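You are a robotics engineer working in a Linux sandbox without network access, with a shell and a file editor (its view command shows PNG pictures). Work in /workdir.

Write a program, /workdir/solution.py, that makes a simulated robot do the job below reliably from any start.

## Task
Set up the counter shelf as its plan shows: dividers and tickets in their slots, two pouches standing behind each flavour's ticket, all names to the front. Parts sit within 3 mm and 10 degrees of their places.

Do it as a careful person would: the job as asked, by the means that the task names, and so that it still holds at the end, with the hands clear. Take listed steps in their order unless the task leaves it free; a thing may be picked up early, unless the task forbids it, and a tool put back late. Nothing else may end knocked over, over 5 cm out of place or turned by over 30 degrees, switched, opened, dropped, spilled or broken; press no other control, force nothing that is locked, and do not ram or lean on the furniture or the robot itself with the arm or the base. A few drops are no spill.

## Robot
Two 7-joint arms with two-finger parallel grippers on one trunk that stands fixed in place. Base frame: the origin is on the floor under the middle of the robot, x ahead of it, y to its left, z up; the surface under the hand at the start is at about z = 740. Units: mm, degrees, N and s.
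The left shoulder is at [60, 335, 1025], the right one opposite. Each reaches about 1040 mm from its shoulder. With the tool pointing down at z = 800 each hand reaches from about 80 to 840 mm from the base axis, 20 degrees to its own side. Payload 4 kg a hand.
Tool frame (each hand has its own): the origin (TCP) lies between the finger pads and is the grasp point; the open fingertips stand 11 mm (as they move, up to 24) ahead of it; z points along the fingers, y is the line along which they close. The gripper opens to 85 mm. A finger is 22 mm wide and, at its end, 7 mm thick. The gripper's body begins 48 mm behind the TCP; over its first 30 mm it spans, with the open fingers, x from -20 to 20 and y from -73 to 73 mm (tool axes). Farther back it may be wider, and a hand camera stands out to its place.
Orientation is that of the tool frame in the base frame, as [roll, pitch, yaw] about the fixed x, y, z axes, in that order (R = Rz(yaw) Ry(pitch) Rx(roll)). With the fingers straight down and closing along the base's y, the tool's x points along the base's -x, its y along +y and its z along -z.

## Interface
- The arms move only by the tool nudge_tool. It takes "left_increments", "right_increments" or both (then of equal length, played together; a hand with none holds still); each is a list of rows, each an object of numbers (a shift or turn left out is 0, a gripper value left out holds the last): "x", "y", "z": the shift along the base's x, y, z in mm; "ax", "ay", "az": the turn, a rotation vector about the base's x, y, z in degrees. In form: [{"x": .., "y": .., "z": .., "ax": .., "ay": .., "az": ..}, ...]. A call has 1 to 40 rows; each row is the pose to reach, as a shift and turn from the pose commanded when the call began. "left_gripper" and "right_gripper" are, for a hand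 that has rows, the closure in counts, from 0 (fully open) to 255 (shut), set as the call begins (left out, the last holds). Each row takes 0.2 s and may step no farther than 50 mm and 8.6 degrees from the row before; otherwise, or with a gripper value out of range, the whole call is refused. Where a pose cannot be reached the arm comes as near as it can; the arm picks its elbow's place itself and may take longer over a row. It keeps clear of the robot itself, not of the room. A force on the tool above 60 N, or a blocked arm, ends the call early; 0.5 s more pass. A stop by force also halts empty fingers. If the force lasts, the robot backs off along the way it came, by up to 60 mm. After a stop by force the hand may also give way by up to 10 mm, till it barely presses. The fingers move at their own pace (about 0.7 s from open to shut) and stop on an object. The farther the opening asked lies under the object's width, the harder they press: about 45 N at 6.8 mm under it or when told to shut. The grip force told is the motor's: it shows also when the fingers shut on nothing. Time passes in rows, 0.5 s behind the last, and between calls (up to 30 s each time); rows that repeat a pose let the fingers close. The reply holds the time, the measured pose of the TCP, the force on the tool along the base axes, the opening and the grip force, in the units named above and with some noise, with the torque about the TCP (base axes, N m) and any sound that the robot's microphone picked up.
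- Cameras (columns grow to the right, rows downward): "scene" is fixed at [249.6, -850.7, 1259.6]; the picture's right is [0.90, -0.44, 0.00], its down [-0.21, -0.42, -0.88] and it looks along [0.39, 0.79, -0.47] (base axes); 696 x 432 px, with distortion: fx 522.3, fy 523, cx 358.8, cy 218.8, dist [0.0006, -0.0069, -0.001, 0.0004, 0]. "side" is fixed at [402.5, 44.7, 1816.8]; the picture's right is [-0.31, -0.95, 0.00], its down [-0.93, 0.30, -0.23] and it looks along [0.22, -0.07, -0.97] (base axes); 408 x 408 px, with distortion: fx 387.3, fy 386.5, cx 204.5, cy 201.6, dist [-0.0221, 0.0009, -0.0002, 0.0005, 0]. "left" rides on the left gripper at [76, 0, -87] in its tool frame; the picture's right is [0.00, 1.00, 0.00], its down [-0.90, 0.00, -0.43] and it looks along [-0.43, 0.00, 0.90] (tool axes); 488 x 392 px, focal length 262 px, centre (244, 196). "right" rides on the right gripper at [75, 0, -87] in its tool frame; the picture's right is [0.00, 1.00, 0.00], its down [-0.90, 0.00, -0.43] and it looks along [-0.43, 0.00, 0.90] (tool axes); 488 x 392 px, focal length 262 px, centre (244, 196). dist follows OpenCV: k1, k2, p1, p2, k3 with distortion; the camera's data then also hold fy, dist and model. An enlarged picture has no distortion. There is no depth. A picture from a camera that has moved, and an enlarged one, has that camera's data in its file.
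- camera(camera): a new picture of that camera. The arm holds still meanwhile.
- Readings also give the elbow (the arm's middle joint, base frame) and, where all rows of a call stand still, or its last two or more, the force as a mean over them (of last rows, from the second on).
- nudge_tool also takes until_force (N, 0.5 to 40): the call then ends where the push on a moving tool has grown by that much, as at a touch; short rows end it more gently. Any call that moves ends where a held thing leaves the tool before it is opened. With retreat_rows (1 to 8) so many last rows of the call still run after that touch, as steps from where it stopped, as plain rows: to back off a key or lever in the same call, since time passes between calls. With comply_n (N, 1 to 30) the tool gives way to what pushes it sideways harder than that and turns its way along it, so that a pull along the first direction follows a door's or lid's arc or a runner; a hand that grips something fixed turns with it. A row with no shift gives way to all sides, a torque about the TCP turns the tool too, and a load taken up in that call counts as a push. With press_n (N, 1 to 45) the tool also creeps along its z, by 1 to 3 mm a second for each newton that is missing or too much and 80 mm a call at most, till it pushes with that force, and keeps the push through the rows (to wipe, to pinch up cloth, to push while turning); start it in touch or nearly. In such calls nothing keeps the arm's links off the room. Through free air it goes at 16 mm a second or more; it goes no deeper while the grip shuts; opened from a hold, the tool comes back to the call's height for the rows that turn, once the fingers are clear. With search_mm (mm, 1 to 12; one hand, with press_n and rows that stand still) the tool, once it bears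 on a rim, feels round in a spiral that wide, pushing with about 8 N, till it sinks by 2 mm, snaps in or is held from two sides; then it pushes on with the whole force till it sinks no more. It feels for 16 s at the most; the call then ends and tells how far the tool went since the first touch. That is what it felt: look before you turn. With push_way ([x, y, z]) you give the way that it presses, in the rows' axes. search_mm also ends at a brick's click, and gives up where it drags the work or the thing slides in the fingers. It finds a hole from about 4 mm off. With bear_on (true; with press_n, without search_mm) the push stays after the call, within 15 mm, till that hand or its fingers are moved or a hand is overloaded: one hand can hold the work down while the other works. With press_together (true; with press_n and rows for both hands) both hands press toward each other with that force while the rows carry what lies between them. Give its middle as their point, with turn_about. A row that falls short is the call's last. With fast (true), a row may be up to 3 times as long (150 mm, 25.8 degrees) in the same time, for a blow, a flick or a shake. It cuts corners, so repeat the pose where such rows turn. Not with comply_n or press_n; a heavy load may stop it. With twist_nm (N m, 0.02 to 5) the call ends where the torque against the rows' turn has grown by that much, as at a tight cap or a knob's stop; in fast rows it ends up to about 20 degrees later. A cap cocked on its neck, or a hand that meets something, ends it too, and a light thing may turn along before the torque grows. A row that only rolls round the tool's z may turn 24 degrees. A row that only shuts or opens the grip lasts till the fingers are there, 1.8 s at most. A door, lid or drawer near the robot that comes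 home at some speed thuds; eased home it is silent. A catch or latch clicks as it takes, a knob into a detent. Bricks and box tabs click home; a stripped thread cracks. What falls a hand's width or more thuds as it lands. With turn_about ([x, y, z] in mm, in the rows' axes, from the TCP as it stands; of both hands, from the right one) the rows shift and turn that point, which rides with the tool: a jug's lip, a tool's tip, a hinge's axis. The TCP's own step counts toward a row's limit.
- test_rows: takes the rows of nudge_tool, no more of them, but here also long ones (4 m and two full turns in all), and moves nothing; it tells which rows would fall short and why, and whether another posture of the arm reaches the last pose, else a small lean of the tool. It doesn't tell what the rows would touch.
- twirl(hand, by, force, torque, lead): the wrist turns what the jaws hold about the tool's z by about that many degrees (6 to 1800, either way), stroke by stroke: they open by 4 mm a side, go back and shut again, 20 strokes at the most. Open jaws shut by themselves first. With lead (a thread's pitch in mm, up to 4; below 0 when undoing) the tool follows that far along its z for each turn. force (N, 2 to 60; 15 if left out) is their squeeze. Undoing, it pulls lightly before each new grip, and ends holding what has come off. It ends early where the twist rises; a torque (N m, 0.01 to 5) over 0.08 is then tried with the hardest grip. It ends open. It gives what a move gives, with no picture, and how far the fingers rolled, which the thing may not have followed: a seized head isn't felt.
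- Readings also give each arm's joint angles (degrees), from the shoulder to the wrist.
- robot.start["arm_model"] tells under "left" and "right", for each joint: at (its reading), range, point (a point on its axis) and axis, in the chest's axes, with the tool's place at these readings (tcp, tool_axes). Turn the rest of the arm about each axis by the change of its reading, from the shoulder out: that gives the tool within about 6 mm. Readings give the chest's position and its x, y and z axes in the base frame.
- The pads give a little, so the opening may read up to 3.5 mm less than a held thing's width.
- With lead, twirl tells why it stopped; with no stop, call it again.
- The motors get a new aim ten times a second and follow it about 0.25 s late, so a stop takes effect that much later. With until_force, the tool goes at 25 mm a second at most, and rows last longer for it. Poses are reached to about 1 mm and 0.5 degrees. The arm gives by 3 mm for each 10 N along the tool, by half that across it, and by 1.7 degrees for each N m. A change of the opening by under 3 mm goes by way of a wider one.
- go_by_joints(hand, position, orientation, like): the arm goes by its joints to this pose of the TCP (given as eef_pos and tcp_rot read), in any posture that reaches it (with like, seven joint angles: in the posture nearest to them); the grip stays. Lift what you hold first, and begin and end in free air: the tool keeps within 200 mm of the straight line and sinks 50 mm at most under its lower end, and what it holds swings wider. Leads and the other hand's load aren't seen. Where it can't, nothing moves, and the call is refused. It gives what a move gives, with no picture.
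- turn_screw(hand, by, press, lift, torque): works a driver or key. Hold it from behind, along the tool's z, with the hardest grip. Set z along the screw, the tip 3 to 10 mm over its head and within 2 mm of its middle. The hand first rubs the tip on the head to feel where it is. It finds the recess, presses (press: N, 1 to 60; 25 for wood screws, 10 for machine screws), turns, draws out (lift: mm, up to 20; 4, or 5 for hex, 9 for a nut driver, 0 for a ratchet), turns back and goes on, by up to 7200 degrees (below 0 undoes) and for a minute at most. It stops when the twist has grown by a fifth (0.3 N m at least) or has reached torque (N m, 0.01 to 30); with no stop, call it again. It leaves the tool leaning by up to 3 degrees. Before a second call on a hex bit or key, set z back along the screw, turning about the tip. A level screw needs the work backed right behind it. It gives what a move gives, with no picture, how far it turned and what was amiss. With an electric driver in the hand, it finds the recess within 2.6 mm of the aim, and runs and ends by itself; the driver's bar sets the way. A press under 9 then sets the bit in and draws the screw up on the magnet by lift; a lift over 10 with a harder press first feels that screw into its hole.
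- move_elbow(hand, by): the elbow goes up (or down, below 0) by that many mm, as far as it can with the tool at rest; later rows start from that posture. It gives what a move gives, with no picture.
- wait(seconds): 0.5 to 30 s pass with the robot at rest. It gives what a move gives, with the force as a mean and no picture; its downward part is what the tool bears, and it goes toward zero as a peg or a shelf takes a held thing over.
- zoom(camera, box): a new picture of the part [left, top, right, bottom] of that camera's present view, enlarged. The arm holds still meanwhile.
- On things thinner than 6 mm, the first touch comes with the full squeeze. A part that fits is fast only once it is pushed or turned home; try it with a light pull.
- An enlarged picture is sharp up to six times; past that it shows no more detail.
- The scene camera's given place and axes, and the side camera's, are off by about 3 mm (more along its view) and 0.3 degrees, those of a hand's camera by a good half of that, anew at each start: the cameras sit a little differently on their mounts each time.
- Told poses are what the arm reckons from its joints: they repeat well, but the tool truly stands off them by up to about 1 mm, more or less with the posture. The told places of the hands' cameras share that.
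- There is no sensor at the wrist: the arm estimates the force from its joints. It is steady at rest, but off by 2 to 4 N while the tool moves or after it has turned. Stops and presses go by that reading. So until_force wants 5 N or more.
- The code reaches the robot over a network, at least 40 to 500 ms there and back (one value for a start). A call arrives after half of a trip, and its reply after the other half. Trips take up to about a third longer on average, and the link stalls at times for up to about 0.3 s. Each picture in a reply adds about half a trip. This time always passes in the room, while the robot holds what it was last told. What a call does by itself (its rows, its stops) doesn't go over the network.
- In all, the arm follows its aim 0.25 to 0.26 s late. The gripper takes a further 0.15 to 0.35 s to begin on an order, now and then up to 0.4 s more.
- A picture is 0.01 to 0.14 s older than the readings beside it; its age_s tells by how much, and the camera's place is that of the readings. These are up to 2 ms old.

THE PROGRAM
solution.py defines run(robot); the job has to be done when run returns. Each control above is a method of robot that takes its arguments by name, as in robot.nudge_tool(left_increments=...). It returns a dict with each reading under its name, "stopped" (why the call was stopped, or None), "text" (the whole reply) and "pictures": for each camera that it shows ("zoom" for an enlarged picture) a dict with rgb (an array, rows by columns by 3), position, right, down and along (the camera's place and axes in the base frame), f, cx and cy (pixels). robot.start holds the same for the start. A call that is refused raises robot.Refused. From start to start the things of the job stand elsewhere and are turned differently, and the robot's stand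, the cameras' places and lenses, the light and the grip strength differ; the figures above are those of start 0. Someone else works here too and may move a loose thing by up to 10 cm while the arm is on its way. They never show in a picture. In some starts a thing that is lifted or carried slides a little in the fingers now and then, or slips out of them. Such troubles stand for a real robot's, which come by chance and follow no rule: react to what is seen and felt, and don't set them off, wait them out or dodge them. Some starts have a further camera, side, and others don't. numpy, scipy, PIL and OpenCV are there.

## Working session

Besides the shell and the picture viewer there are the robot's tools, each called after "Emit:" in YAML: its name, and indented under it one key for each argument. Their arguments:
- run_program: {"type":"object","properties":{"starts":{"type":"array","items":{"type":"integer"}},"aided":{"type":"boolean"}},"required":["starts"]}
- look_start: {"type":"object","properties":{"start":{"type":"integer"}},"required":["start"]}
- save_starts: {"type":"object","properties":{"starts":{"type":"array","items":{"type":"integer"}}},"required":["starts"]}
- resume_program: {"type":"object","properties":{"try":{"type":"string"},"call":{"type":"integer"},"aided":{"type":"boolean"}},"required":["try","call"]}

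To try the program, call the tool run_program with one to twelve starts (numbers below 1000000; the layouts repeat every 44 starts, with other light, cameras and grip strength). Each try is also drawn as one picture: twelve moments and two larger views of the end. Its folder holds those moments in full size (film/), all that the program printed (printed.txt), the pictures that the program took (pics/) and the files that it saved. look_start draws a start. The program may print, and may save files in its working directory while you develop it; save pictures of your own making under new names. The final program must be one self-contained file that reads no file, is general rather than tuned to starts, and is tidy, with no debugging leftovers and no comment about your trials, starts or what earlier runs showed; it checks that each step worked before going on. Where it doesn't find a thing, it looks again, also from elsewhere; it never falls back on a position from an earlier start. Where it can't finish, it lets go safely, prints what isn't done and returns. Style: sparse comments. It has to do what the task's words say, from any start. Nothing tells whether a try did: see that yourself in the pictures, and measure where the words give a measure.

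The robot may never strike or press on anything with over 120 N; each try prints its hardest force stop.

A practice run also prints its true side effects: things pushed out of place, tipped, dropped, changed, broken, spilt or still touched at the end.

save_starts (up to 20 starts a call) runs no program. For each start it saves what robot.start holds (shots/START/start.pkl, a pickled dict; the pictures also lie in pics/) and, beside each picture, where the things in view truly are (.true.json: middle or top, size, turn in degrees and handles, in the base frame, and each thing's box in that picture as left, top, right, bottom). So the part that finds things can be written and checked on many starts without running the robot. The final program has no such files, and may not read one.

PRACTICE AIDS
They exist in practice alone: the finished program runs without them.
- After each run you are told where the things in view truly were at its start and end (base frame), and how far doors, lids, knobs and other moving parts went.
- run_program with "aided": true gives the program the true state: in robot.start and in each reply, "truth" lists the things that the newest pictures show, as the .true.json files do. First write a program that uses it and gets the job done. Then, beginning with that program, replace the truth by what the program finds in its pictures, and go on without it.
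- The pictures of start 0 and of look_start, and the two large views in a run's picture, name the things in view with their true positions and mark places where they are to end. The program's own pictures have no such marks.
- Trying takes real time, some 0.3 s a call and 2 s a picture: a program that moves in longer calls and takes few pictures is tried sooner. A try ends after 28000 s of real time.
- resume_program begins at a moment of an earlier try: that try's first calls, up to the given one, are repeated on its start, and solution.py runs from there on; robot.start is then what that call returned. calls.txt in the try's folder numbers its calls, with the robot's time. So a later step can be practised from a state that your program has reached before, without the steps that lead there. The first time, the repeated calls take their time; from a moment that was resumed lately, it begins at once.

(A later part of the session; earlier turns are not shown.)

Emit:
run_program:
  starts: [10,11,12,13,14,15,16,17,18,19,20,21]
  aided: true

```text
start 10: the program did not end by itself; ended at 84 s after 42 calls; force stops 0; side effects: none; picture: runs/015_start10/film.png
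truly, at the start (base frame, mm): counter shelf frame middle [748.0, -20.0, 777.0], turned -90.0 degrees; row divider middle [596.0, 16.0, 766.0], turned -90.0 degrees; row divider middle [596.0, -20.0, 766.0], turned -90.0 degrees; row divider middle [596.0, -56.0, 766.0], turned -90.0 degrees; aloo sev ticket middle [572.0, -135.0, 766.0], turned -90.0 degrees; small aloo sev pouch middle [629.0, 362.0, 755.0], turned -86.0 degrees; small aloo sev pouch middle [739.0, -413.0, 796.0], turned -83.0 degrees; ratlami sev ticket middle [572.0, 95.0, 766.0], turned -90.0 degrees; small ratlami sev pouch middle [624.0, -310.0, 755.0], turned 84.0 degrees; small ratlami sev pouch middle [748.0, 254.0, 797.0], turned -100.0 degrees; gathiya ticket middle [620.0, -135.0, 766.0], turned -90.0 degrees; small gathiya pouch middle [629.0, 251.0, 754.0], turned 87.0 degrees; small gathiya pouch middle [742.0, -311.0, 796.0], turned 81.0 degrees; pudina mix ticket middle [620.0, 95.0, 766.0], turned -90.0 degrees; small pudina mix pouch middle [622.0, -407.0, 755.0], turned -88.0 degrees; small pudina mix pouch middle [765.0, 349.0, 796.0], turned 117.0 degrees
truly, at the end (base frame, mm): counter shelf frame middle [748.0, -20.0, 777.0], turned -90.0 degrees; row divider middle [596.0, 16.0, 766.0], turned -90.0 degrees; row divider middle [596.0, -20.0, 766.0], turned -90.0 degrees; row divider middle [596.0, -56.0, 766.0], turned -90.0 degrees; aloo sev ticket middle [572.0, -135.0, 766.0], turned -90.0 degrees; small aloo sev pouch middle [629.0, 362.0, 755.0], turned -86.0 degrees; small aloo sev pouch middle [739.0, -413.0, 796.0], turned -83.0 degrees; ratlami sev ticket middle [572.0, 95.0, 766.0], turned -90.0 degrees; small ratlami sev pouch middle [624.0, -310.0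, 755.0], turned 84.0 degrees; small ratlami sev pouch middle [748.0, 254.0, 797.0], turned -100.0 degrees; gathiya ticket middle [620.0, -135.0, 766.0], turned -90.0 degrees; small gathiya pouch middle [629.0, 251.0, 754.0], turned 87.0 degrees; small gathiya pouch middle [742.0, -311.0, 796.0], turned 81.0 degrees; pudina mix ticket middle [620.0, 95.0, 766.0], turned -90.0 degrees; small pudina mix pouch middle [622.0, -407.0, 755.0], turned -88.0 degrees; small pudina mix pouch middle [765.0, 349.0, 796.0], turned 117.0 degrees

start 11: the program ran to its end; ended at 1767 s after 1062 calls; force stops 0; side effects: none; picture: runs/015_start11/film.png
truly, at the start (base frame, mm): counter shelf frame middle [742.0, 75.0, 777.0], turned -91.0 degrees; row divider middle [591.0, 92.0, 766.0], turned -91.0 degrees; row divider middle [590.0, 56.0, 766.0], turned -91.0 degrees; row divider middle [590.0, 20.0, 766.0], turned -91.0 degrees; aloo sev ticket middle [564.0, -59.0, 766.0], turned -91.0 degrees; small aloo sev pouch middle [629.0, 461.0, 755.0], turned -86.0 degrees; small aloo sev pouch middle [744.0, -293.0, 796.0], turned -84.0 degrees; ratlami sev ticket middle [568.0, 171.0, 766.0], turned -91.0 degrees; small ratlami sev pouch middle [630.0, -189.0, 755.0], turned 83.0 degrees; small ratlami sev pouch middle [748.0, 354.0, 797.0], turned -100.0 degrees; gathiya ticket middle [612.0, -59.0, 766.0], turned -91.0 degrees; small gathiya pouch middle [629.0, 351.0, 754.0], turned 87.0 degrees; small gathiya pouch middle [747.0, -191.0, 796.0], turned 80.0 degrees; pudina mix ticket middle [616.0, 171.0, 766.0], turned -91.0 degrees; small pudina mix pouch middle [626.0, -286.0, 755.0], turned -89.0 degrees; small pudina mix pouch middle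 [735.0, 450.0, 796.0], turned 129.0 degrees
truly, at the end (base frame, mm): counter shelf frame middle [742.0, 75.0, 777.0], turned -91.0 degrees; row divider middle [748.0, -15.0, 772.0], turned -91.0 degrees; row divider middle [751.0, 74.0, 772.0], turned -91.0 degrees; row divider middle [752.0, 165.0, 772.0], turned -91.0 degrees; aloo sev ticket middle [688.0, 210.0, 772.0], turned -91.0 degrees; small aloo sev pouch middle [724.0, 209.0, 806.0], turned -92.0 degrees; small aloo sev pouch middle [774.0, 210.0, 806.0], turned -90.0 degrees; ratlami sev ticket middle [687.0, 120.0, 772.0], turned -91.0 degrees; small ratlami sev pouch middle [722.0, 119.0, 807.0], turned -92.0 degrees; small ratlami sev pouch middle [771.0, 118.0, 807.0], turned -91.0 degrees; gathiya ticket middle [685.0, 30.0, 772.0], turned -91.0 degrees; small gathiya pouch middle [721.0, 31.0, 806.0], turned -91.0 degrees; small gathiya pouch middle [770.0, 29.0, 806.0], turned -92.0 degrees; pudina mix ticket middle [684.0, -59.0, 772.0], turned -91.0 degrees; small pudina mix pouch middle [719.0, -61.0, 806.0], turned -95.0 degrees; small pudina mix pouch middle [767.0, -59.0, 806.0], turned -87.0 degrees
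VERDICT worst 2.0 OK

start 12: the program ran to its end; ended at 1904 s after 934 calls; force stops 0; side effects: none; picture: runs/015_start12/film.png
truly, at the start (base frame, mm): counter shelf frame middle [693.0, -31.0, 777.0], turned -89.0 degrees; row divider middle [546.0, 16.0, 766.0], turned -90.0 degrees; row divider middle [546.0, -20.0, 766.0], turned -90.0 degrees; row divider middle [546.0, -56.0, 766.0], turned -90.0 degrees; aloo sev ticket middle [522.0, -135.0, 766.0], turned -90.0 degrees; small aloo sev pouch middle [579.0, 362.0, 755.0], turned -86.0 degrees; small aloo sev pouch middle [693.0, -405.0, 796.0], turned -83.0 degrees; ratlami sev ticket middle [522.0, 95.0, 766.0], turned -90.0 degrees; small ratlami sev pouch middle [578.0, -303.0, 755.0], turned 84.0 degrees; small ratlami sev pouch middle [698.0, 254.0, 797.0], turned -100.0 degrees; gathiya ticket middle [570.0, -135.0, 766.0], turned -90.0 degrees; small gathiya pouch middle [579.0, 251.0, 754.0], turned 87.0 degrees; small gathiya pouch middle [695.0, -304.0, 796.0], turned 81.0 degrees; pudina mix ticket middle [570.0, 95.0, 766.0], turned -90.0 degrees; small pudina mix pouch middle [575.0, -400.0, 755.0], turned -88.0 degrees; small pudina mix pouch middle [697.0, 357.0, 796.0], turned 96.0 degrees
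truly, at the end (base frame, mm): counter shelf frame middle [693.0, -31.0, 777.0], turned -89.0 degrees; row divider middle [702.0, -30.0, 772.0], turned -88.0 degrees; row divider middle [703.0, -120.0, 772.0], turned -89.0 degrees; row divider middle [701.0, 59.0, 772.0], turned -89.0 degrees; aloo sev ticket middle [634.0, 104.0, 772.0], turned -89.0 degrees; small aloo sev pouch middle [670.0, 104.0, 806.0], turned -89.0 degrees; small aloo sev pouch middle [718.0, 106.0, 806.0], turned -89.0 degrees; ratlami sev ticket middle [636.0, 13.0, 772.0], turned -89.0 degrees; small ratlami sev pouch middle [671.0, 14.0, 807.0], turned -88.0 degrees; small ratlami sev pouch middle [720.0, 15.0, 807.0], turned -91.0 degrees; gathiya ticket middle [638.0, -76.0, 772.0], turned -89.0 degrees; small gathiya pouch middle [673.0, -75.0, 806.0], turned -87.0 degrees; small gathiya pouch middle [720.0, -74.0, 806.0], turned -93.0 degrees; pudina mix ticket middle [639.0, -166.0, 772.0], turned -89.0 degrees; small pudina mix pouch middle [675.0, -165.0, 806.0], turned -88.0 degrees; small pudina mix pouch middle [724.0, -164.0, 806.0], turned -85.0 degrees
VERDICT worst 2.9 1 bad: gathiya pouch

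start 13: the program ran to its end; ended at 1682 s after 828 calls; force stops 0; side effects: none; picture: runs/015_start13/film.png
truly, at the start (base frame, mm): counter shelf frame middle [648.0, 30.0, 777.0], turned -90.0 degrees; row divider middle [496.0, 66.0, 766.0], turned -90.0 degrees; row divider middle [496.0, 30.0, 766.0], turned -90.0 degrees; row divider middle [496.0, -6.0, 766.0], turned -90.0 degrees; aloo sev ticket middle [472.0, -85.0, 766.0], turned -90.0 degrees; small aloo sev pouch middle [529.0, 411.0, 755.0], turned -86.0 degrees; small aloo sev pouch middle [627.0, -356.0, 796.0], turned -81.0 degrees; ratlami sev ticket middle [472.0, 145.0, 766.0], turned -90.0 degrees; small ratlami sev pouch middle [507.0, -259.0, 755.0], turned 87.0 degrees; small ratlami sev pouch middle [648.0, 304.0, 797.0], turned -100.0 degrees; gathiya ticket middle [520.0, -85.0, 766.0], turned -90.0 degrees; small gathiya pouch middle [529.0, 301.0, 754.0], turned 87.0 degrees; small gathiya pouch middle [625.0, -254.0, 796.0], turned 83.0 degrees; pudina mix ticket middle [520.0, 145.0, 766.0], turned -90.0 degrees; small pudina mix pouch middle [509.0, -356.0, 755.0], turned -85.0 degrees; small pudina mix pouch middle [648.0, 406.0, 796.0], turned 96.0 degrees
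truly, at the end (base frame, mm): counter shelf frame middle [648.0, 30.0, 777.0], turned -90.0 degrees; row divider middle [657.0, -61.0, 772.0], turned -90.0 degrees; row divider middle [657.0, 30.0, 772.0], turned -90.0 degrees; row divider middle [657.0, 119.0, 772.0], turned -90.0 degrees; aloo sev ticket middle [592.0, 165.0, 772.0], turned -90.0 degrees; small aloo sev pouch middle [629.0, 164.0, 806.0], turned -92.0 degrees; small aloo sev pouch middle [678.0, 164.0, 806.0], turned -93.0 degrees; ratlami sev ticket middle [592.0, 74.0, 772.0], turned -91.0 degrees; small ratlami sev pouch middle [629.0, 74.0, 807.0], turned -90.0 degrees; small ratlami sev pouch middle [677.0, 73.0, 807.0], turned -90.0 degrees; gathiya ticket middle [592.0, -15.0, 772.0], turned -90.0 degrees; small gathiya pouch middle [627.0, -16.0, 806.0], turned -90.0 degrees; small gathiya pouch middle [676.0, -16.0, 806.0], turned -92.0 degrees; pudina mix ticket middle [592.0, -105.0, 772.0], turned -91.0 degrees; small pudina mix pouch middle [625.0, -104.0, 806.0], turned -88.0 degrees; small pudina mix pouch middle [675.0, -104.0, 806.0], turned -88.0 degrees
VERDICT worst 3.4 1 bad: pudina mix pouch

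start 14: the program ran to its end; ended at 3443 s after 1659 calls; force stops 0; side effects: none; picture: runs/015_start14/film.png
truly, at the start (base frame, mm): counter shelf frame middle [648.0, -70.0, 777.0], turned -90.0 degrees; row divider middle [496.0, -34.0, 766.0], turned -90.0 degrees; row divider middle [496.0, -70.0, 766.0], turned -90.0 degrees; row divider middle [496.0, -106.0, 766.0], turned -90.0 degrees; aloo sev ticket middle [472.0, -185.0, 766.0], turned -90.0 degrees; small aloo sev pouch middle [529.0, 311.0, 755.0], turned -86.0 degrees; small aloo sev pouch middle [639.0, -453.0, 796.0], turned -84.0 degrees; ratlami sev ticket middle [472.0, 45.0, 766.0], turned -90.0 degrees; small ratlami sev pouch middle [524.0, -350.0, 755.0], turned 83.0 degrees; small ratlami sev pouch middle [648.0, 204.0, 797.0], turned -100.0 degrees; gathiya ticket middle [520.0, -185.0, 766.0], turned -90.0 degrees; small gathiya pouch middle [529.0, 201.0, 754.0], turned 87.0 degrees; small gathiya pouch middle [642.0, -352.0, 796.0], turned 80.0 degrees; pudina mix ticket middle [520.0, 45.0, 766.0], turned -90.0 degrees; small pudina mix pouch middle [521.0, -447.0, 755.0], turned -88.0 degrees; small pudina mix pouch middle [648.0, 306.0, 796.0], turned 96.0 degrees
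truly, at the end (base frame, mm): counter shelf frame middle [648.0, -70.0, 777.0], turned -90.0 degrees; row divider middle [656.0, 20.0, 772.0], turned -90.0 degrees; row divider middle [656.0, -70.0, 772.0], turned 90.0 degrees; row divider middle [494.0, -29.0, 799.0], turned 91.0 degrees; aloo sev ticket middle [473.0, -180.0, 766.0], turned -90.0 degrees; small aloo sev pouch middle [529.0, 311.0, 755.0], turned -86.0 degrees; small aloo sev pouch middle [639.0, -453.0, 796.0], turned -84.0 degrees; ratlami sev ticket middle [472.0, 49.0, 766.0], turned -90.0 degrees; small ratlami sev pouch middle [524.0, -350.0, 755.0], turned 83.0 degrees; small ratlami sev pouch middle [648.0, 204.0, 797.0], turned -100.0 degrees; gathiya ticket middle [521.0, -180.0, 766.0], turned -90.0 degrees; small gathiya pouch middle [529.0, 201.0, 754.0], turned 87.0 degrees; small gathiya pouch middle [642.0, -352.0, 796.0], turned 80.0 degrees; pudina mix ticket middle [520.0, 50.0, 766.0], turned -90.0 degrees; small pudina mix pouch middle [521.0, -447.0, 755.0], turned -88.0 degrees; small pudina mix pouch middle [648.0, 306.0, 796.0], turned 96.0 degrees
VERDICT worst 292.3 13 bad: divider

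start 15: the program ran to its end; ended at 3567 s after 1470 calls; force stops 0; side effects: none; picture: runs/015_start15/film.png
truly, at the start (base frame, mm): counter shelf frame middle [748.0, -20.0, 777.0], turned -90.0 degrees; row divider middle [596.0, 16.0, 766.0], turned -90.0 degrees; row divider middle [596.0, -20.0, 766.0], turned -90.0 degrees; row divider middle [596.0, -56.0, 766.0], turned -90.0 degrees; aloo sev ticket middle [572.0, -135.0, 766.0], turned -90.0 degrees; small aloo sev pouch middle [630.0, 361.0, 755.0], turned -85.0 degrees; small aloo sev pouch middle [741.0, -404.0, 796.0], turned 4.0 degrees; ratlami sev ticket middle [572.0, 95.0, 766.0], turned -90.0 degrees; small ratlami sev pouch middle [601.0, -305.0, 755.0], turned 87.0 degrees; small ratlami sev pouch middle [750.0, 255.0, 797.0], turned -99.0 degrees; gathiya ticket middle [620.0, -135.0, 766.0], turned -90.0 degrees; small gathiya pouch middle [631.0, 250.0, 754.0], turned 88.0 degrees; small gathiya pouch middle [719.0, -301.0, 796.0], turned 83.0 degrees; pudina mix ticket middle [620.0, 95.0, 766.0], turned -90.0 degrees; small pudina mix pouch middle [604.0, -402.0, 755.0], turned -85.0 degrees; small pudina mix pouch middle [765.0, 341.0, 796.0], turned 53.0 degrees
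truly, at the end (base frame, mm): counter shelf frame middle [748.0, -20.0, 777.0], turned -90.0 degrees; row divider middle [594.0, -20.0, 799.0], turned -88.0 degrees; row divider middle [596.0, 19.0, 799.0], turned 88.0 degrees; row divider middle [758.0, 70.0, 772.0], turned -90.0 degrees; aloo sev ticket middle [571.0, -135.0, 766.0], turned -90.0 degrees; small aloo sev pouch middle [630.0, 361.0, 755.0], turned -85.0 degrees; small aloo sev pouch middle [741.0, -404.0, 796.0], turned 4.0 degrees; ratlami sev ticket middle [572.0, 95.0, 766.0], turned -90.0 degrees; small ratlami sev pouch middle [601.0, -305.0, 755.0], turned 87.0 degrees; small ratlami sev pouch middle [750.0, 255.0, 797.0], turned -99.0 degrees; gathiya ticket middle [619.0, -135.0, 766.0], turned -90.0 degrees; small gathiya pouch middle [631.0, 250.0, 754.0], turned 88.0 degrees; small gathiya pouch middle [719.0, -301.0, 796.0], turned 83.0 degrees; pudina mix ticket middle [620.0, 95.0, 766.0], turned -90.0 degrees; small pudina mix pouch middle [604.0, -402.0, 755.0], turned -85.0 degrees; small pudina mix pouch middle [765.0, 341.0, 796.0], turned 53.0 degrees
VERDICT worst 305.7 14 bad: divider

start 16: the program ran to its end; ended at 3912 s after 2202 calls; force stops 0; side effects: none; picture: runs/015_start16/film.png
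truly, at the start (base frame, mm): counter shelf frame middle [748.0, -70.0, 777.0], turned -90.0 degrees; row divider middle [596.0, -34.0, 766.0], turned -90.0 degrees; row divider middle [596.0, -70.0, 766.0], turned -90.0 degrees; row divider middle [596.0, -106.0, 766.0], turned -90.0 degrees; aloo sev ticket middle [572.0, -185.0, 766.0], turned -90.0 degrees; small aloo sev pouch middle [629.0, 312.0, 755.0], turned -86.0 degrees; small aloo sev pouch middle [749.0, -445.0, 796.0], turned -86.0 degrees; ratlami sev ticket middle [572.0, 45.0, 766.0], turned -90.0 degrees; small ratlami sev pouch middle [638.0, -337.0, 755.0], turned 81.0 degrees; small ratlami sev pouch middle [748.0, 204.0, 797.0], turned -100.0 degrees; gathiya ticket middle [620.0, -185.0, 766.0], turned -90.0 degrees; small gathiya pouch middle [629.0, 201.0, 754.0], turned 87.0 degrees; small gathiya pouch middle [756.0, -344.0, 796.0], turned 78.0 degrees; pudina mix ticket middle [620.0, 45.0, 766.0], turned -90.0 degrees; small pudina mix pouch middle [631.0, -434.0, 755.0], turned -91.0 degrees; small pudina mix pouch middle [747.0, 307.0, 796.0], turned 96.0 degrees
truly, at the end (base frame, mm): counter shelf frame middle [748.0, -70.0, 777.0], turned -90.0 degrees; row divider middle [597.0, -38.0, 766.0], turned -90.0 degrees; row divider middle [757.0, -161.0, 772.0], turned -90.0 degrees; row divider middle [757.0, 20.0, 772.0], turned -90.0 degrees; aloo sev ticket middle [692.0, 66.0, 772.0], turned -91.0 degrees; small aloo sev pouch middle [729.0, 65.0, 806.0], turned -91.0 degrees; small aloo sev pouch middle [777.0, 66.0, 806.0], turned -93.0 degrees; ratlami sev ticket middle [692.0, -25.0, 772.0], turned -91.0 degrees; small ratlami sev pouch middle [776.0, -25.0, 807.0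], turned -93.0 degrees; small ratlami sev pouch middle [729.0, -27.0, 807.0], turned -90.0 degrees; gathiya ticket middle [692.0, -115.0, 772.0], turned -91.0 degrees; small gathiya pouch middle [459.0, 13.0, 792.0], turned -91.0 degrees; small gathiya pouch middle [775.0, -124.0, 786.0], turned 179.0 degrees; pudina mix ticket middle [692.0, -205.0, 772.0], turned -91.0 degrees; small pudina mix pouch middle [726.0, -204.0, 806.0], turned -88.0 degrees; small pudina mix pouch middle [776.0, -206.0, 806.0], turned -95.0 degrees
VERDICT worst 90.0 3 bad: divider

start 17: the program ran to its end; ended at 2600 s after 1425 calls; force stops 0; side effects: none; picture: runs/015_start17/film.png
truly, at the start (base frame, mm): counter shelf frame middle [748.0, -20.0, 777.0], turned -90.0 degrees; row divider middle [596.0, 16.0, 766.0], turned -90.0 degrees; row divider middle [596.0, -20.0, 766.0], turned -90.0 degrees; row divider middle [596.0, -56.0, 766.0], turned -90.0 degrees; aloo sev ticket middle [572.0, -135.0, 766.0], turned -90.0 degrees; small aloo sev pouch middle [629.0, 362.0, 755.0], turned -86.0 degrees; small aloo sev pouch middle [766.0, -370.0, 796.0], turned -167.0 degrees; ratlami sev ticket middle [572.0, 95.0, 766.0], turned -90.0 degrees; small ratlami sev pouch middle [643.0, -292.0, 755.0], turned 86.0 degrees; small ratlami sev pouch middle [748.0, 254.0, 797.0], turned -100.0 degrees; gathiya ticket middle [620.0, -135.0, 766.0], turned -90.0 degrees; small gathiya pouch middle [629.0, 251.0, 754.0], turned 87.0 degrees; small gathiya pouch middle [761.0, -289.0, 796.0], turned 83.0 degrees; pudina mix ticket middle [620.0, 95.0, 766.0], turned -90.0 degrees; small pudina mix pouch middle [644.0, -389.0, 755.0], turned -86.0 degrees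; small pudina mix pouch middle [738.0, 344.0, 796.0], turned 49.0 degrees
truly, at the end (base frame, mm): counter shelf frame middle [748.0, -20.0, 777.0], turned -90.0 degrees; row divider middle [757.0, -110.0, 772.0], turned -90.0 degrees; row divider middle [757.0, 70.0, 772.0], turned -89.0 degrees; row divider middle [758.0, -20.0, 772.0], turned -90.0 degrees; aloo sev ticket middle [692.0, 116.0, 772.0], turned -89.0 degrees; small aloo sev pouch middle [727.0, 115.0, 806.0], turned -91.0 degrees; small aloo sev pouch middle [776.0, 116.0, 806.0], turned -91.0 degrees; ratlami sev ticket middle [692.0, 25.0, 772.0], turned -89.0 degrees; small ratlami sev pouch middle [728.0, 25.0, 807.0], turned -90.0 degrees; small ratlami sev pouch middle [776.0, 25.0, 807.0], turned -90.0 degrees; gathiya ticket middle [692.0, -65.0, 772.0], turned -90.0 degrees; small gathiya pouch middle [727.0, -65.0, 806.0], turned -91.0 degrees; small gathiya pouch middle [777.0, -64.0, 806.0], turned -90.0 degrees; pudina mix ticket middle [692.0, -155.0, 772.0], turned -89.0 degrees; small pudina mix pouch middle [777.0, -153.0, 806.0], turned -93.0 degrees; small pudina mix pouch middle [730.0, -155.0, 806.0], turned -91.0 degrees
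VERDICT worst 2.0 OK

start 18: the program did not end by itself; ended at 77 s after 42 calls; force stops 0; side effects: none; picture: runs/015_start18/film.png
truly, at the start (base frame, mm): counter shelf frame middle [748.0, -70.0, 777.0], turned -90.0 degrees; row divider middle [592.0, -50.0, 766.0], turned -89.0 degrees; row divider middle [593.0, -86.0, 766.0], turned -89.0 degrees; row divider middle [594.0, -122.0, 766.0], turned -89.0 degrees; aloo sev ticket middle [572.0, -201.0, 766.0], turned -89.0 degrees; small aloo sev pouch middle [629.0, 312.0, 755.0], turned -86.0 degrees; small aloo sev pouch middle [770.0, -459.0, 796.0], turned 149.0 degrees; ratlami sev ticket middle [566.0, 29.0, 766.0], turned -89.0 degrees; small ratlami sev pouch middle [620.0, -364.0, 755.0], turned 92.0 degrees; small ratlami sev pouch middle [748.0, 204.0, 797.0], turned -100.0 degrees; gathiya ticket middle [620.0, -200.0, 766.0], turned -89.0 degrees; small gathiya pouch middle [629.0, 201.0, 754.0], turned 87.0 degrees; small gathiya pouch middle [737.0, -350.0, 796.0], turned 89.0 degrees; pudina mix ticket middle [614.0, 30.0, 766.0], turned -89.0 degrees; small pudina mix pouch middle [631.0, -461.0, 755.0], turned -80.0 degrees; small pudina mix pouch middle [750.0, 326.0, 796.0], turned -98.0 degrees
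truly, at the end (base frame, mm): counter shelf frame middle [748.0, -70.0, 777.0], turned -90.0 degrees; row divider middle [592.0, -50.0, 766.0], turned -89.0 degrees; row divider middle [593.0, -86.0, 766.0], turned -89.0 degrees; row divider middle [594.0, -122.0, 766.0], turned -89.0 degrees; aloo sev ticket middle [572.0, -201.0, 766.0], turned -89.0 degrees; small aloo sev pouch middle [629.0, 312.0, 755.0], turned -86.0 degrees; small aloo sev pouch middle [770.0, -459.0, 796.0], turned 149.0 degrees; ratlami sev ticket middle [566.0, 29.0, 766.0], turned -89.0 degrees; small ratlami sev pouch middle [620.0, -364.0, 755.0], turned 92.0 degrees; small ratlami sev pouch middle [748.0, 204.0, 797.0], turned -100.0 degrees; gathiya ticket middle [620.0, -200.0, 766.0], turned -89.0 degrees; small gathiya pouch middle [629.0, 201.0, 754.0], turned 87.0 degrees; small gathiya pouch middle [737.0, -350.0, 796.0], turned 89.0 degrees; pudina mix ticket middle [614.0, 30.0, 766.0], turned -89.0 degrees; small pudina mix pouch middle [631.0, -461.0, 755.0], turned -80.0 degrees; small pudina mix pouch middle [750.0, 326.0, 796.0], turned -98.0 degrees

start 19: the program did not end by itself; ended at 80 s after 42 calls; force stops 0; side effects: none; picture: runs/015_start19/film.png
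truly, at the start (base frame, mm): counter shelf frame middle [648.0, 80.0, 777.0], turned -90.0 degrees; row divider middle [496.0, 116.0, 766.0], turned -90.0 degrees; row divider middle [496.0, 80.0, 766.0], turned -90.0 degrees; row divider middle [496.0, 44.0, 766.0], turned -90.0 degrees; aloo sev ticket middle [472.0, -35.0, 766.0], turned -90.0 degrees; small aloo sev pouch middle [529.0, 462.0, 755.0], turned -86.0 degrees; small aloo sev pouch middle [643.0, -314.0, 796.0], turned -84.0 degrees; ratlami sev ticket middle [472.0, 195.0, 766.0], turned -90.0 degrees; small ratlami sev pouch middle [529.0, -211.0, 755.0], turned 84.0 degrees; small ratlami sev pouch middle [648.0, 354.0, 797.0], turned -100.0 degrees; gathiya ticket middle [520.0, -35.0, 766.0], turned -90.0 degrees; small gathiya pouch middle [529.0, 351.0, 754.0], turned 87.0 degrees; small gathiya pouch middle [646.0, -213.0, 796.0], turned 80.0 degrees; pudina mix ticket middle [520.0, 195.0, 766.0], turned -90.0 degrees; small pudina mix pouch middle [526.0, -308.0, 755.0], turned -88.0 degrees; small pudina mix pouch middle [647.0, 457.0, 796.0], turned 96.0 degrees
truly, at the end (base frame, mm): counter shelf frame middle [648.0, 80.0, 777.0], turned -90.0 degrees; row divider middle [496.0, 116.0, 766.0], turned -90.0 degrees; row divider middle [496.0, 80.0, 766.0], turned -90.0 degrees; row divider middle [496.0, 44.0, 766.0], turned -90.0 degrees; aloo sev ticket middle [472.0, -35.0, 766.0], turned -90.0 degrees; small aloo sev pouch middle [529.0, 462.0, 755.0], turned -86.0 degrees; small aloo sev pouch middle [643.0, -314.0, 796.0], turned -84.0 degrees; ratlami sev ticket middle [472.0, 195.0, 766.0], turned -90.0 degrees; small ratlami sev pouch middle [529.0, -211.0, 755.0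], turned 84.0 degrees; small ratlami sev pouch middle [648.0, 354.0, 797.0], turned -100.0 degrees; gathiya ticket middle [520.0, -35.0, 766.0], turned -90.0 degrees; small gathiya pouch middle [529.0, 351.0, 754.0], turned 87.0 degrees; small gathiya pouch middle [646.0, -213.0, 796.0], turned 80.0 degrees; pudina mix ticket middle [520.0, 195.0, 766.0], turned -90.0 degrees; small pudina mix pouch middle [526.0, -308.0, 755.0], turned -88.0 degrees; small pudina mix pouch middle [647.0, 457.0, 796.0], turned 96.0 degrees

start 20: the program ran to its end; ended at 1905 s after 1073 calls; force stops 0; side effects: none; picture: runs/015_start20/film.png
truly, at the start (base frame, mm): counter shelf frame middle [691.0, -75.0, 777.0], turned -90.0 degrees; row divider middle [546.0, -34.0, 766.0], turned -90.0 degrees; row divider middle [546.0, -70.0, 766.0], turned -90.0 degrees; row divider middle [546.0, -106.0, 766.0], turned -90.0 degrees; aloo sev ticket middle [522.0, -185.0, 766.0], turned -90.0 degrees; small aloo sev pouch middle [579.0, 312.0, 755.0], turned -86.0 degrees; small aloo sev pouch middle [679.0, -448.0, 796.0], turned -81.0 degrees; ratlami sev ticket middle [522.0, 45.0, 766.0], turned -90.0 degrees; small ratlami sev pouch middle [561.0, -349.0, 755.0], turned 86.0 degrees; small ratlami sev pouch middle [698.0, 204.0, 797.0], turned -100.0 degrees; gathiya ticket middle [570.0, -185.0, 766.0], turned -90.0 degrees; small gathiya pouch middle [579.0, 201.0, 754.0], turned 87.0 degrees; small gathiya pouch middle [678.0, -346.0, 796.0], turned 83.0 degrees; pudina mix ticket middle [570.0, 45.0, 766.0], turned -90.0 degrees; small pudina mix pouch middle [562.0, -446.0, 755.0], turned -86.0 degrees; small pudina mix pouch middle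 [697.0, 307.0, 796.0], turned 96.0 degrees
truly, at the end (base frame, mm): counter shelf frame middle [691.0, -75.0, 777.0], turned -90.0 degrees; row divider middle [700.0, -75.0, 772.0], turned -90.0 degrees; row divider middle [701.0, -165.0, 772.0], turned -89.0 degrees; row divider middle [700.0, 15.0, 772.0], turned -90.0 degrees; aloo sev ticket middle [634.0, 59.0, 772.0], turned -90.0 degrees; small aloo sev pouch middle [670.0, 59.0, 806.0], turned -90.0 degrees; small aloo sev pouch middle [722.0, 61.0, 806.0], turned -91.0 degrees; ratlami sev ticket middle [634.0, -31.0, 772.0], turned -90.0 degrees; small ratlami sev pouch middle [670.0, -32.0, 807.0], turned -93.0 degrees; small ratlami sev pouch middle [718.0, -31.0, 807.0], turned -90.0 degrees; gathiya ticket middle [635.0, -120.0, 772.0], turned -90.0 degrees; small gathiya pouch middle [671.0, -121.0, 806.0], turned -95.0 degrees; small gathiya pouch middle [720.0, -120.0, 806.0], turned -91.0 degrees; pudina mix ticket middle [635.0, -210.0, 772.0], turned -90.0 degrees; small pudina mix pouch middle [671.0, -210.0, 806.0], turned -91.0 degrees; small pudina mix pouch middle [719.0, -210.0, 806.0], turned -86.0 degrees
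VERDICT worst 2.5 OK

start 21: the program ran to its end; ended at 3861 s after 1873 calls; force stops 0; side effects: none; picture: runs/015_start21/film.png
truly, at the start (base frame, mm): counter shelf frame middle [698.0, -20.0, 777.0], turned -90.0 degrees; row divider middle [546.0, 16.0, 766.0], turned -90.0 degrees; row divider middle [546.0, -20.0, 766.0], turned -90.0 degrees; row divider middle [546.0, -56.0, 766.0], turned -90.0 degrees; aloo sev ticket middle [522.0, -135.0, 766.0], turned -90.0 degrees; small aloo sev pouch middle [579.0, 361.0, 755.0], turned -86.0 degrees; small aloo sev pouch middle [684.0, -393.0, 796.0], turned -122.0 degrees; ratlami sev ticket middle [522.0, 95.0, 766.0], turned -90.0 degrees; small ratlami sev pouch middle [565.0, -303.0, 755.0], turned 85.0 degrees; small ratlami sev pouch middle [698.0, 254.0, 797.0], turned -100.0 degrees; gathiya ticket middle [570.0, -135.0, 766.0], turned -90.0 degrees; small gathiya pouch middle [579.0, 251.0, 754.0], turned 87.0 degrees; small gathiya pouch middle [682.0, -301.0, 796.0], turned 82.0 degrees; pudina mix ticket middle [570.0, 95.0, 766.0], turned -90.0 degrees; small pudina mix pouch middle [564.0, -400.0, 755.0], turned -87.0 degrees; small pudina mix pouch middle [698.0, 356.0, 796.0], turned 96.0 degrees
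truly, at the end (base frame, mm): counter shelf frame middle [698.0, -20.0, 777.0], turned -90.0 degrees; row divider middle [708.0, -20.0, 772.0], turned -90.0 degrees; row divider middle [708.0, -110.0, 772.0], turned -90.0 degrees; row divider middle [708.0, 70.0, 772.0], turned -90.0 degrees; aloo sev ticket middle [643.0, 116.0, 772.0], turned -90.0 degrees; small aloo sev pouch middle [728.0, 116.0, 806.0], turned -90.0 degrees; small aloo sev pouch middle [678.0, 115.0, 806.0], turned -90.0 degrees; ratlami sev ticket middle [642.0, 25.0, 772.0], turned -90.0 degrees; small ratlami sev pouch middle [678.0, 24.0, 807.0], turned -93.0 degrees; small ratlami sev pouch middle [726.0, 24.0, 807.0], turned -91.0 degrees; gathiya ticket middle [642.0, -65.0, 772.0], turned -91.0 degrees; small gathiya pouch middle [726.0, -65.0, 806.0], turned -91.0 degrees; small gathiya pouch middle [677.0, -64.0, 806.0], turned -88.0 degrees; pudina mix ticket middle [642.0, -156.0, 772.0], turned -90.0 degrees; small pudina mix pouch middle [604.0, -34.0, 757.0], turned -179.0 degrees; small pudina mix pouch middle [726.0, -156.0, 806.0], turned -91.0 degrees
VERDICT worst 47.8 1 bad: pudina mix pouch
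```

```bash
cd /workdir/runs; for n in 10 18 19; do ls 015_start$n; tail -n 5 015_start$n/printed.txt; tail -n 2 015_start$n/log.txt | cut -c1-150; done; free -m; cat /sys/fs/cgroup/memory.max /sys/fs/cgroup/memory.peak /sys/fs/cgroup/memory.events 2>/dev/null; dmesg 2>/dev/null | tail -5; tail -qn1 015_*/log.txt | cut -c1-100; df -h /workdir | tail -1
```

```text
calls.txt
film
film.png
log.txt
pics
printed.txt
solution.py
    75.9 l g [487.1 272.7 1139.6] q [-17 0 -1 102 -39 65 -34] E 60 336 F [3 -2 1] w 85.3 0.0
    81.5 r g [486.7 -320.9 1139.2] q [-27 2 -2 100 -40 70 -27] E 74 -343 F [3 0 2] w 85.3 0.0
calls.txt
film
film.png
log.txt
pics
printed.txt
solution.py
    69.6 l g [486.9 226.6 1145.5] q [-9 0 -1 100 -35 63 -54] E 59 335 F [0 0 -2] w 85.1 0.0
    74.6 r g [479.3 -365.5 1139.9] q [-33 4 -1 98 -40 74 -21] E 84 -352 F [0 -2 3] w 85.1 0.0
calls.txt
film
film.png
log.txt
pics
printed.txt
solution.py
    76.1 l g [391.7 389.2 1148.8] q [-43 -2 0 100 -35 86 -36] E 47 326 F [0 0 5] w 85.3 0.0
    79.2 r g [424.7 -206.3 1156.6] q [9 -2 14 97 -31 77 -108] E 49 -337 F [3 -1 -1] w 85.3 0.0
               total        used        free      shared  buff/cache   available
Mem:            3984         351        3502          13         382        3633
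Swap:              0           0           0
    81.5 r g [486.7 -320.9 1139.2] q [-27 2 -2 100 -40 70 -27] E 74 -343 F [3 0 2] w 85.3 0.0
real 2832 cpu 438 robot 1767 pics 486 carries 28 prints 4 surveys 6
real 2980 cpu 498 robot 1903 pics 444 carries 25 prints 4 surveys 8
real 2505 cpu 362 robot 1681 pics 378 carries 23 prints 3 surveys 5
real 4995 cpu 1184 robot 3411 pics 818 carries 80 prints 21 surveys 19
real 5133 cpu 1309 robot 3534 pics 710 carries 80 prints 19 surveys 13
real 6095 cpu 1443 robot 3911 pics 1152 carries 40 prints 14 surveys 24
real 4027 cpu 774 robot 2599 pics 738 carries 29 prints 7 surveys 15
    74.6 r g [479.3 -365.5 1139.9] q [-33 4 -1 98 -40 74 -21] E 84 -352 F [0 -2 3] w 85.1 0.0
    79.2 r g [424.7 -206.3 1156.6] q [9 -2 14 97 -31 77 -108] E 49 -337 F [3 -1 -1] w 85.3 0.0
real 3039 cpu 507 robot 1904 pics 500 carries 28 prints 6 surveys 8
real 5348 cpu 922 robot 3845 pics 964 carries 37 prints 10 surveys 18
/dev/vda        252G  8.5G   73G  11% /
```

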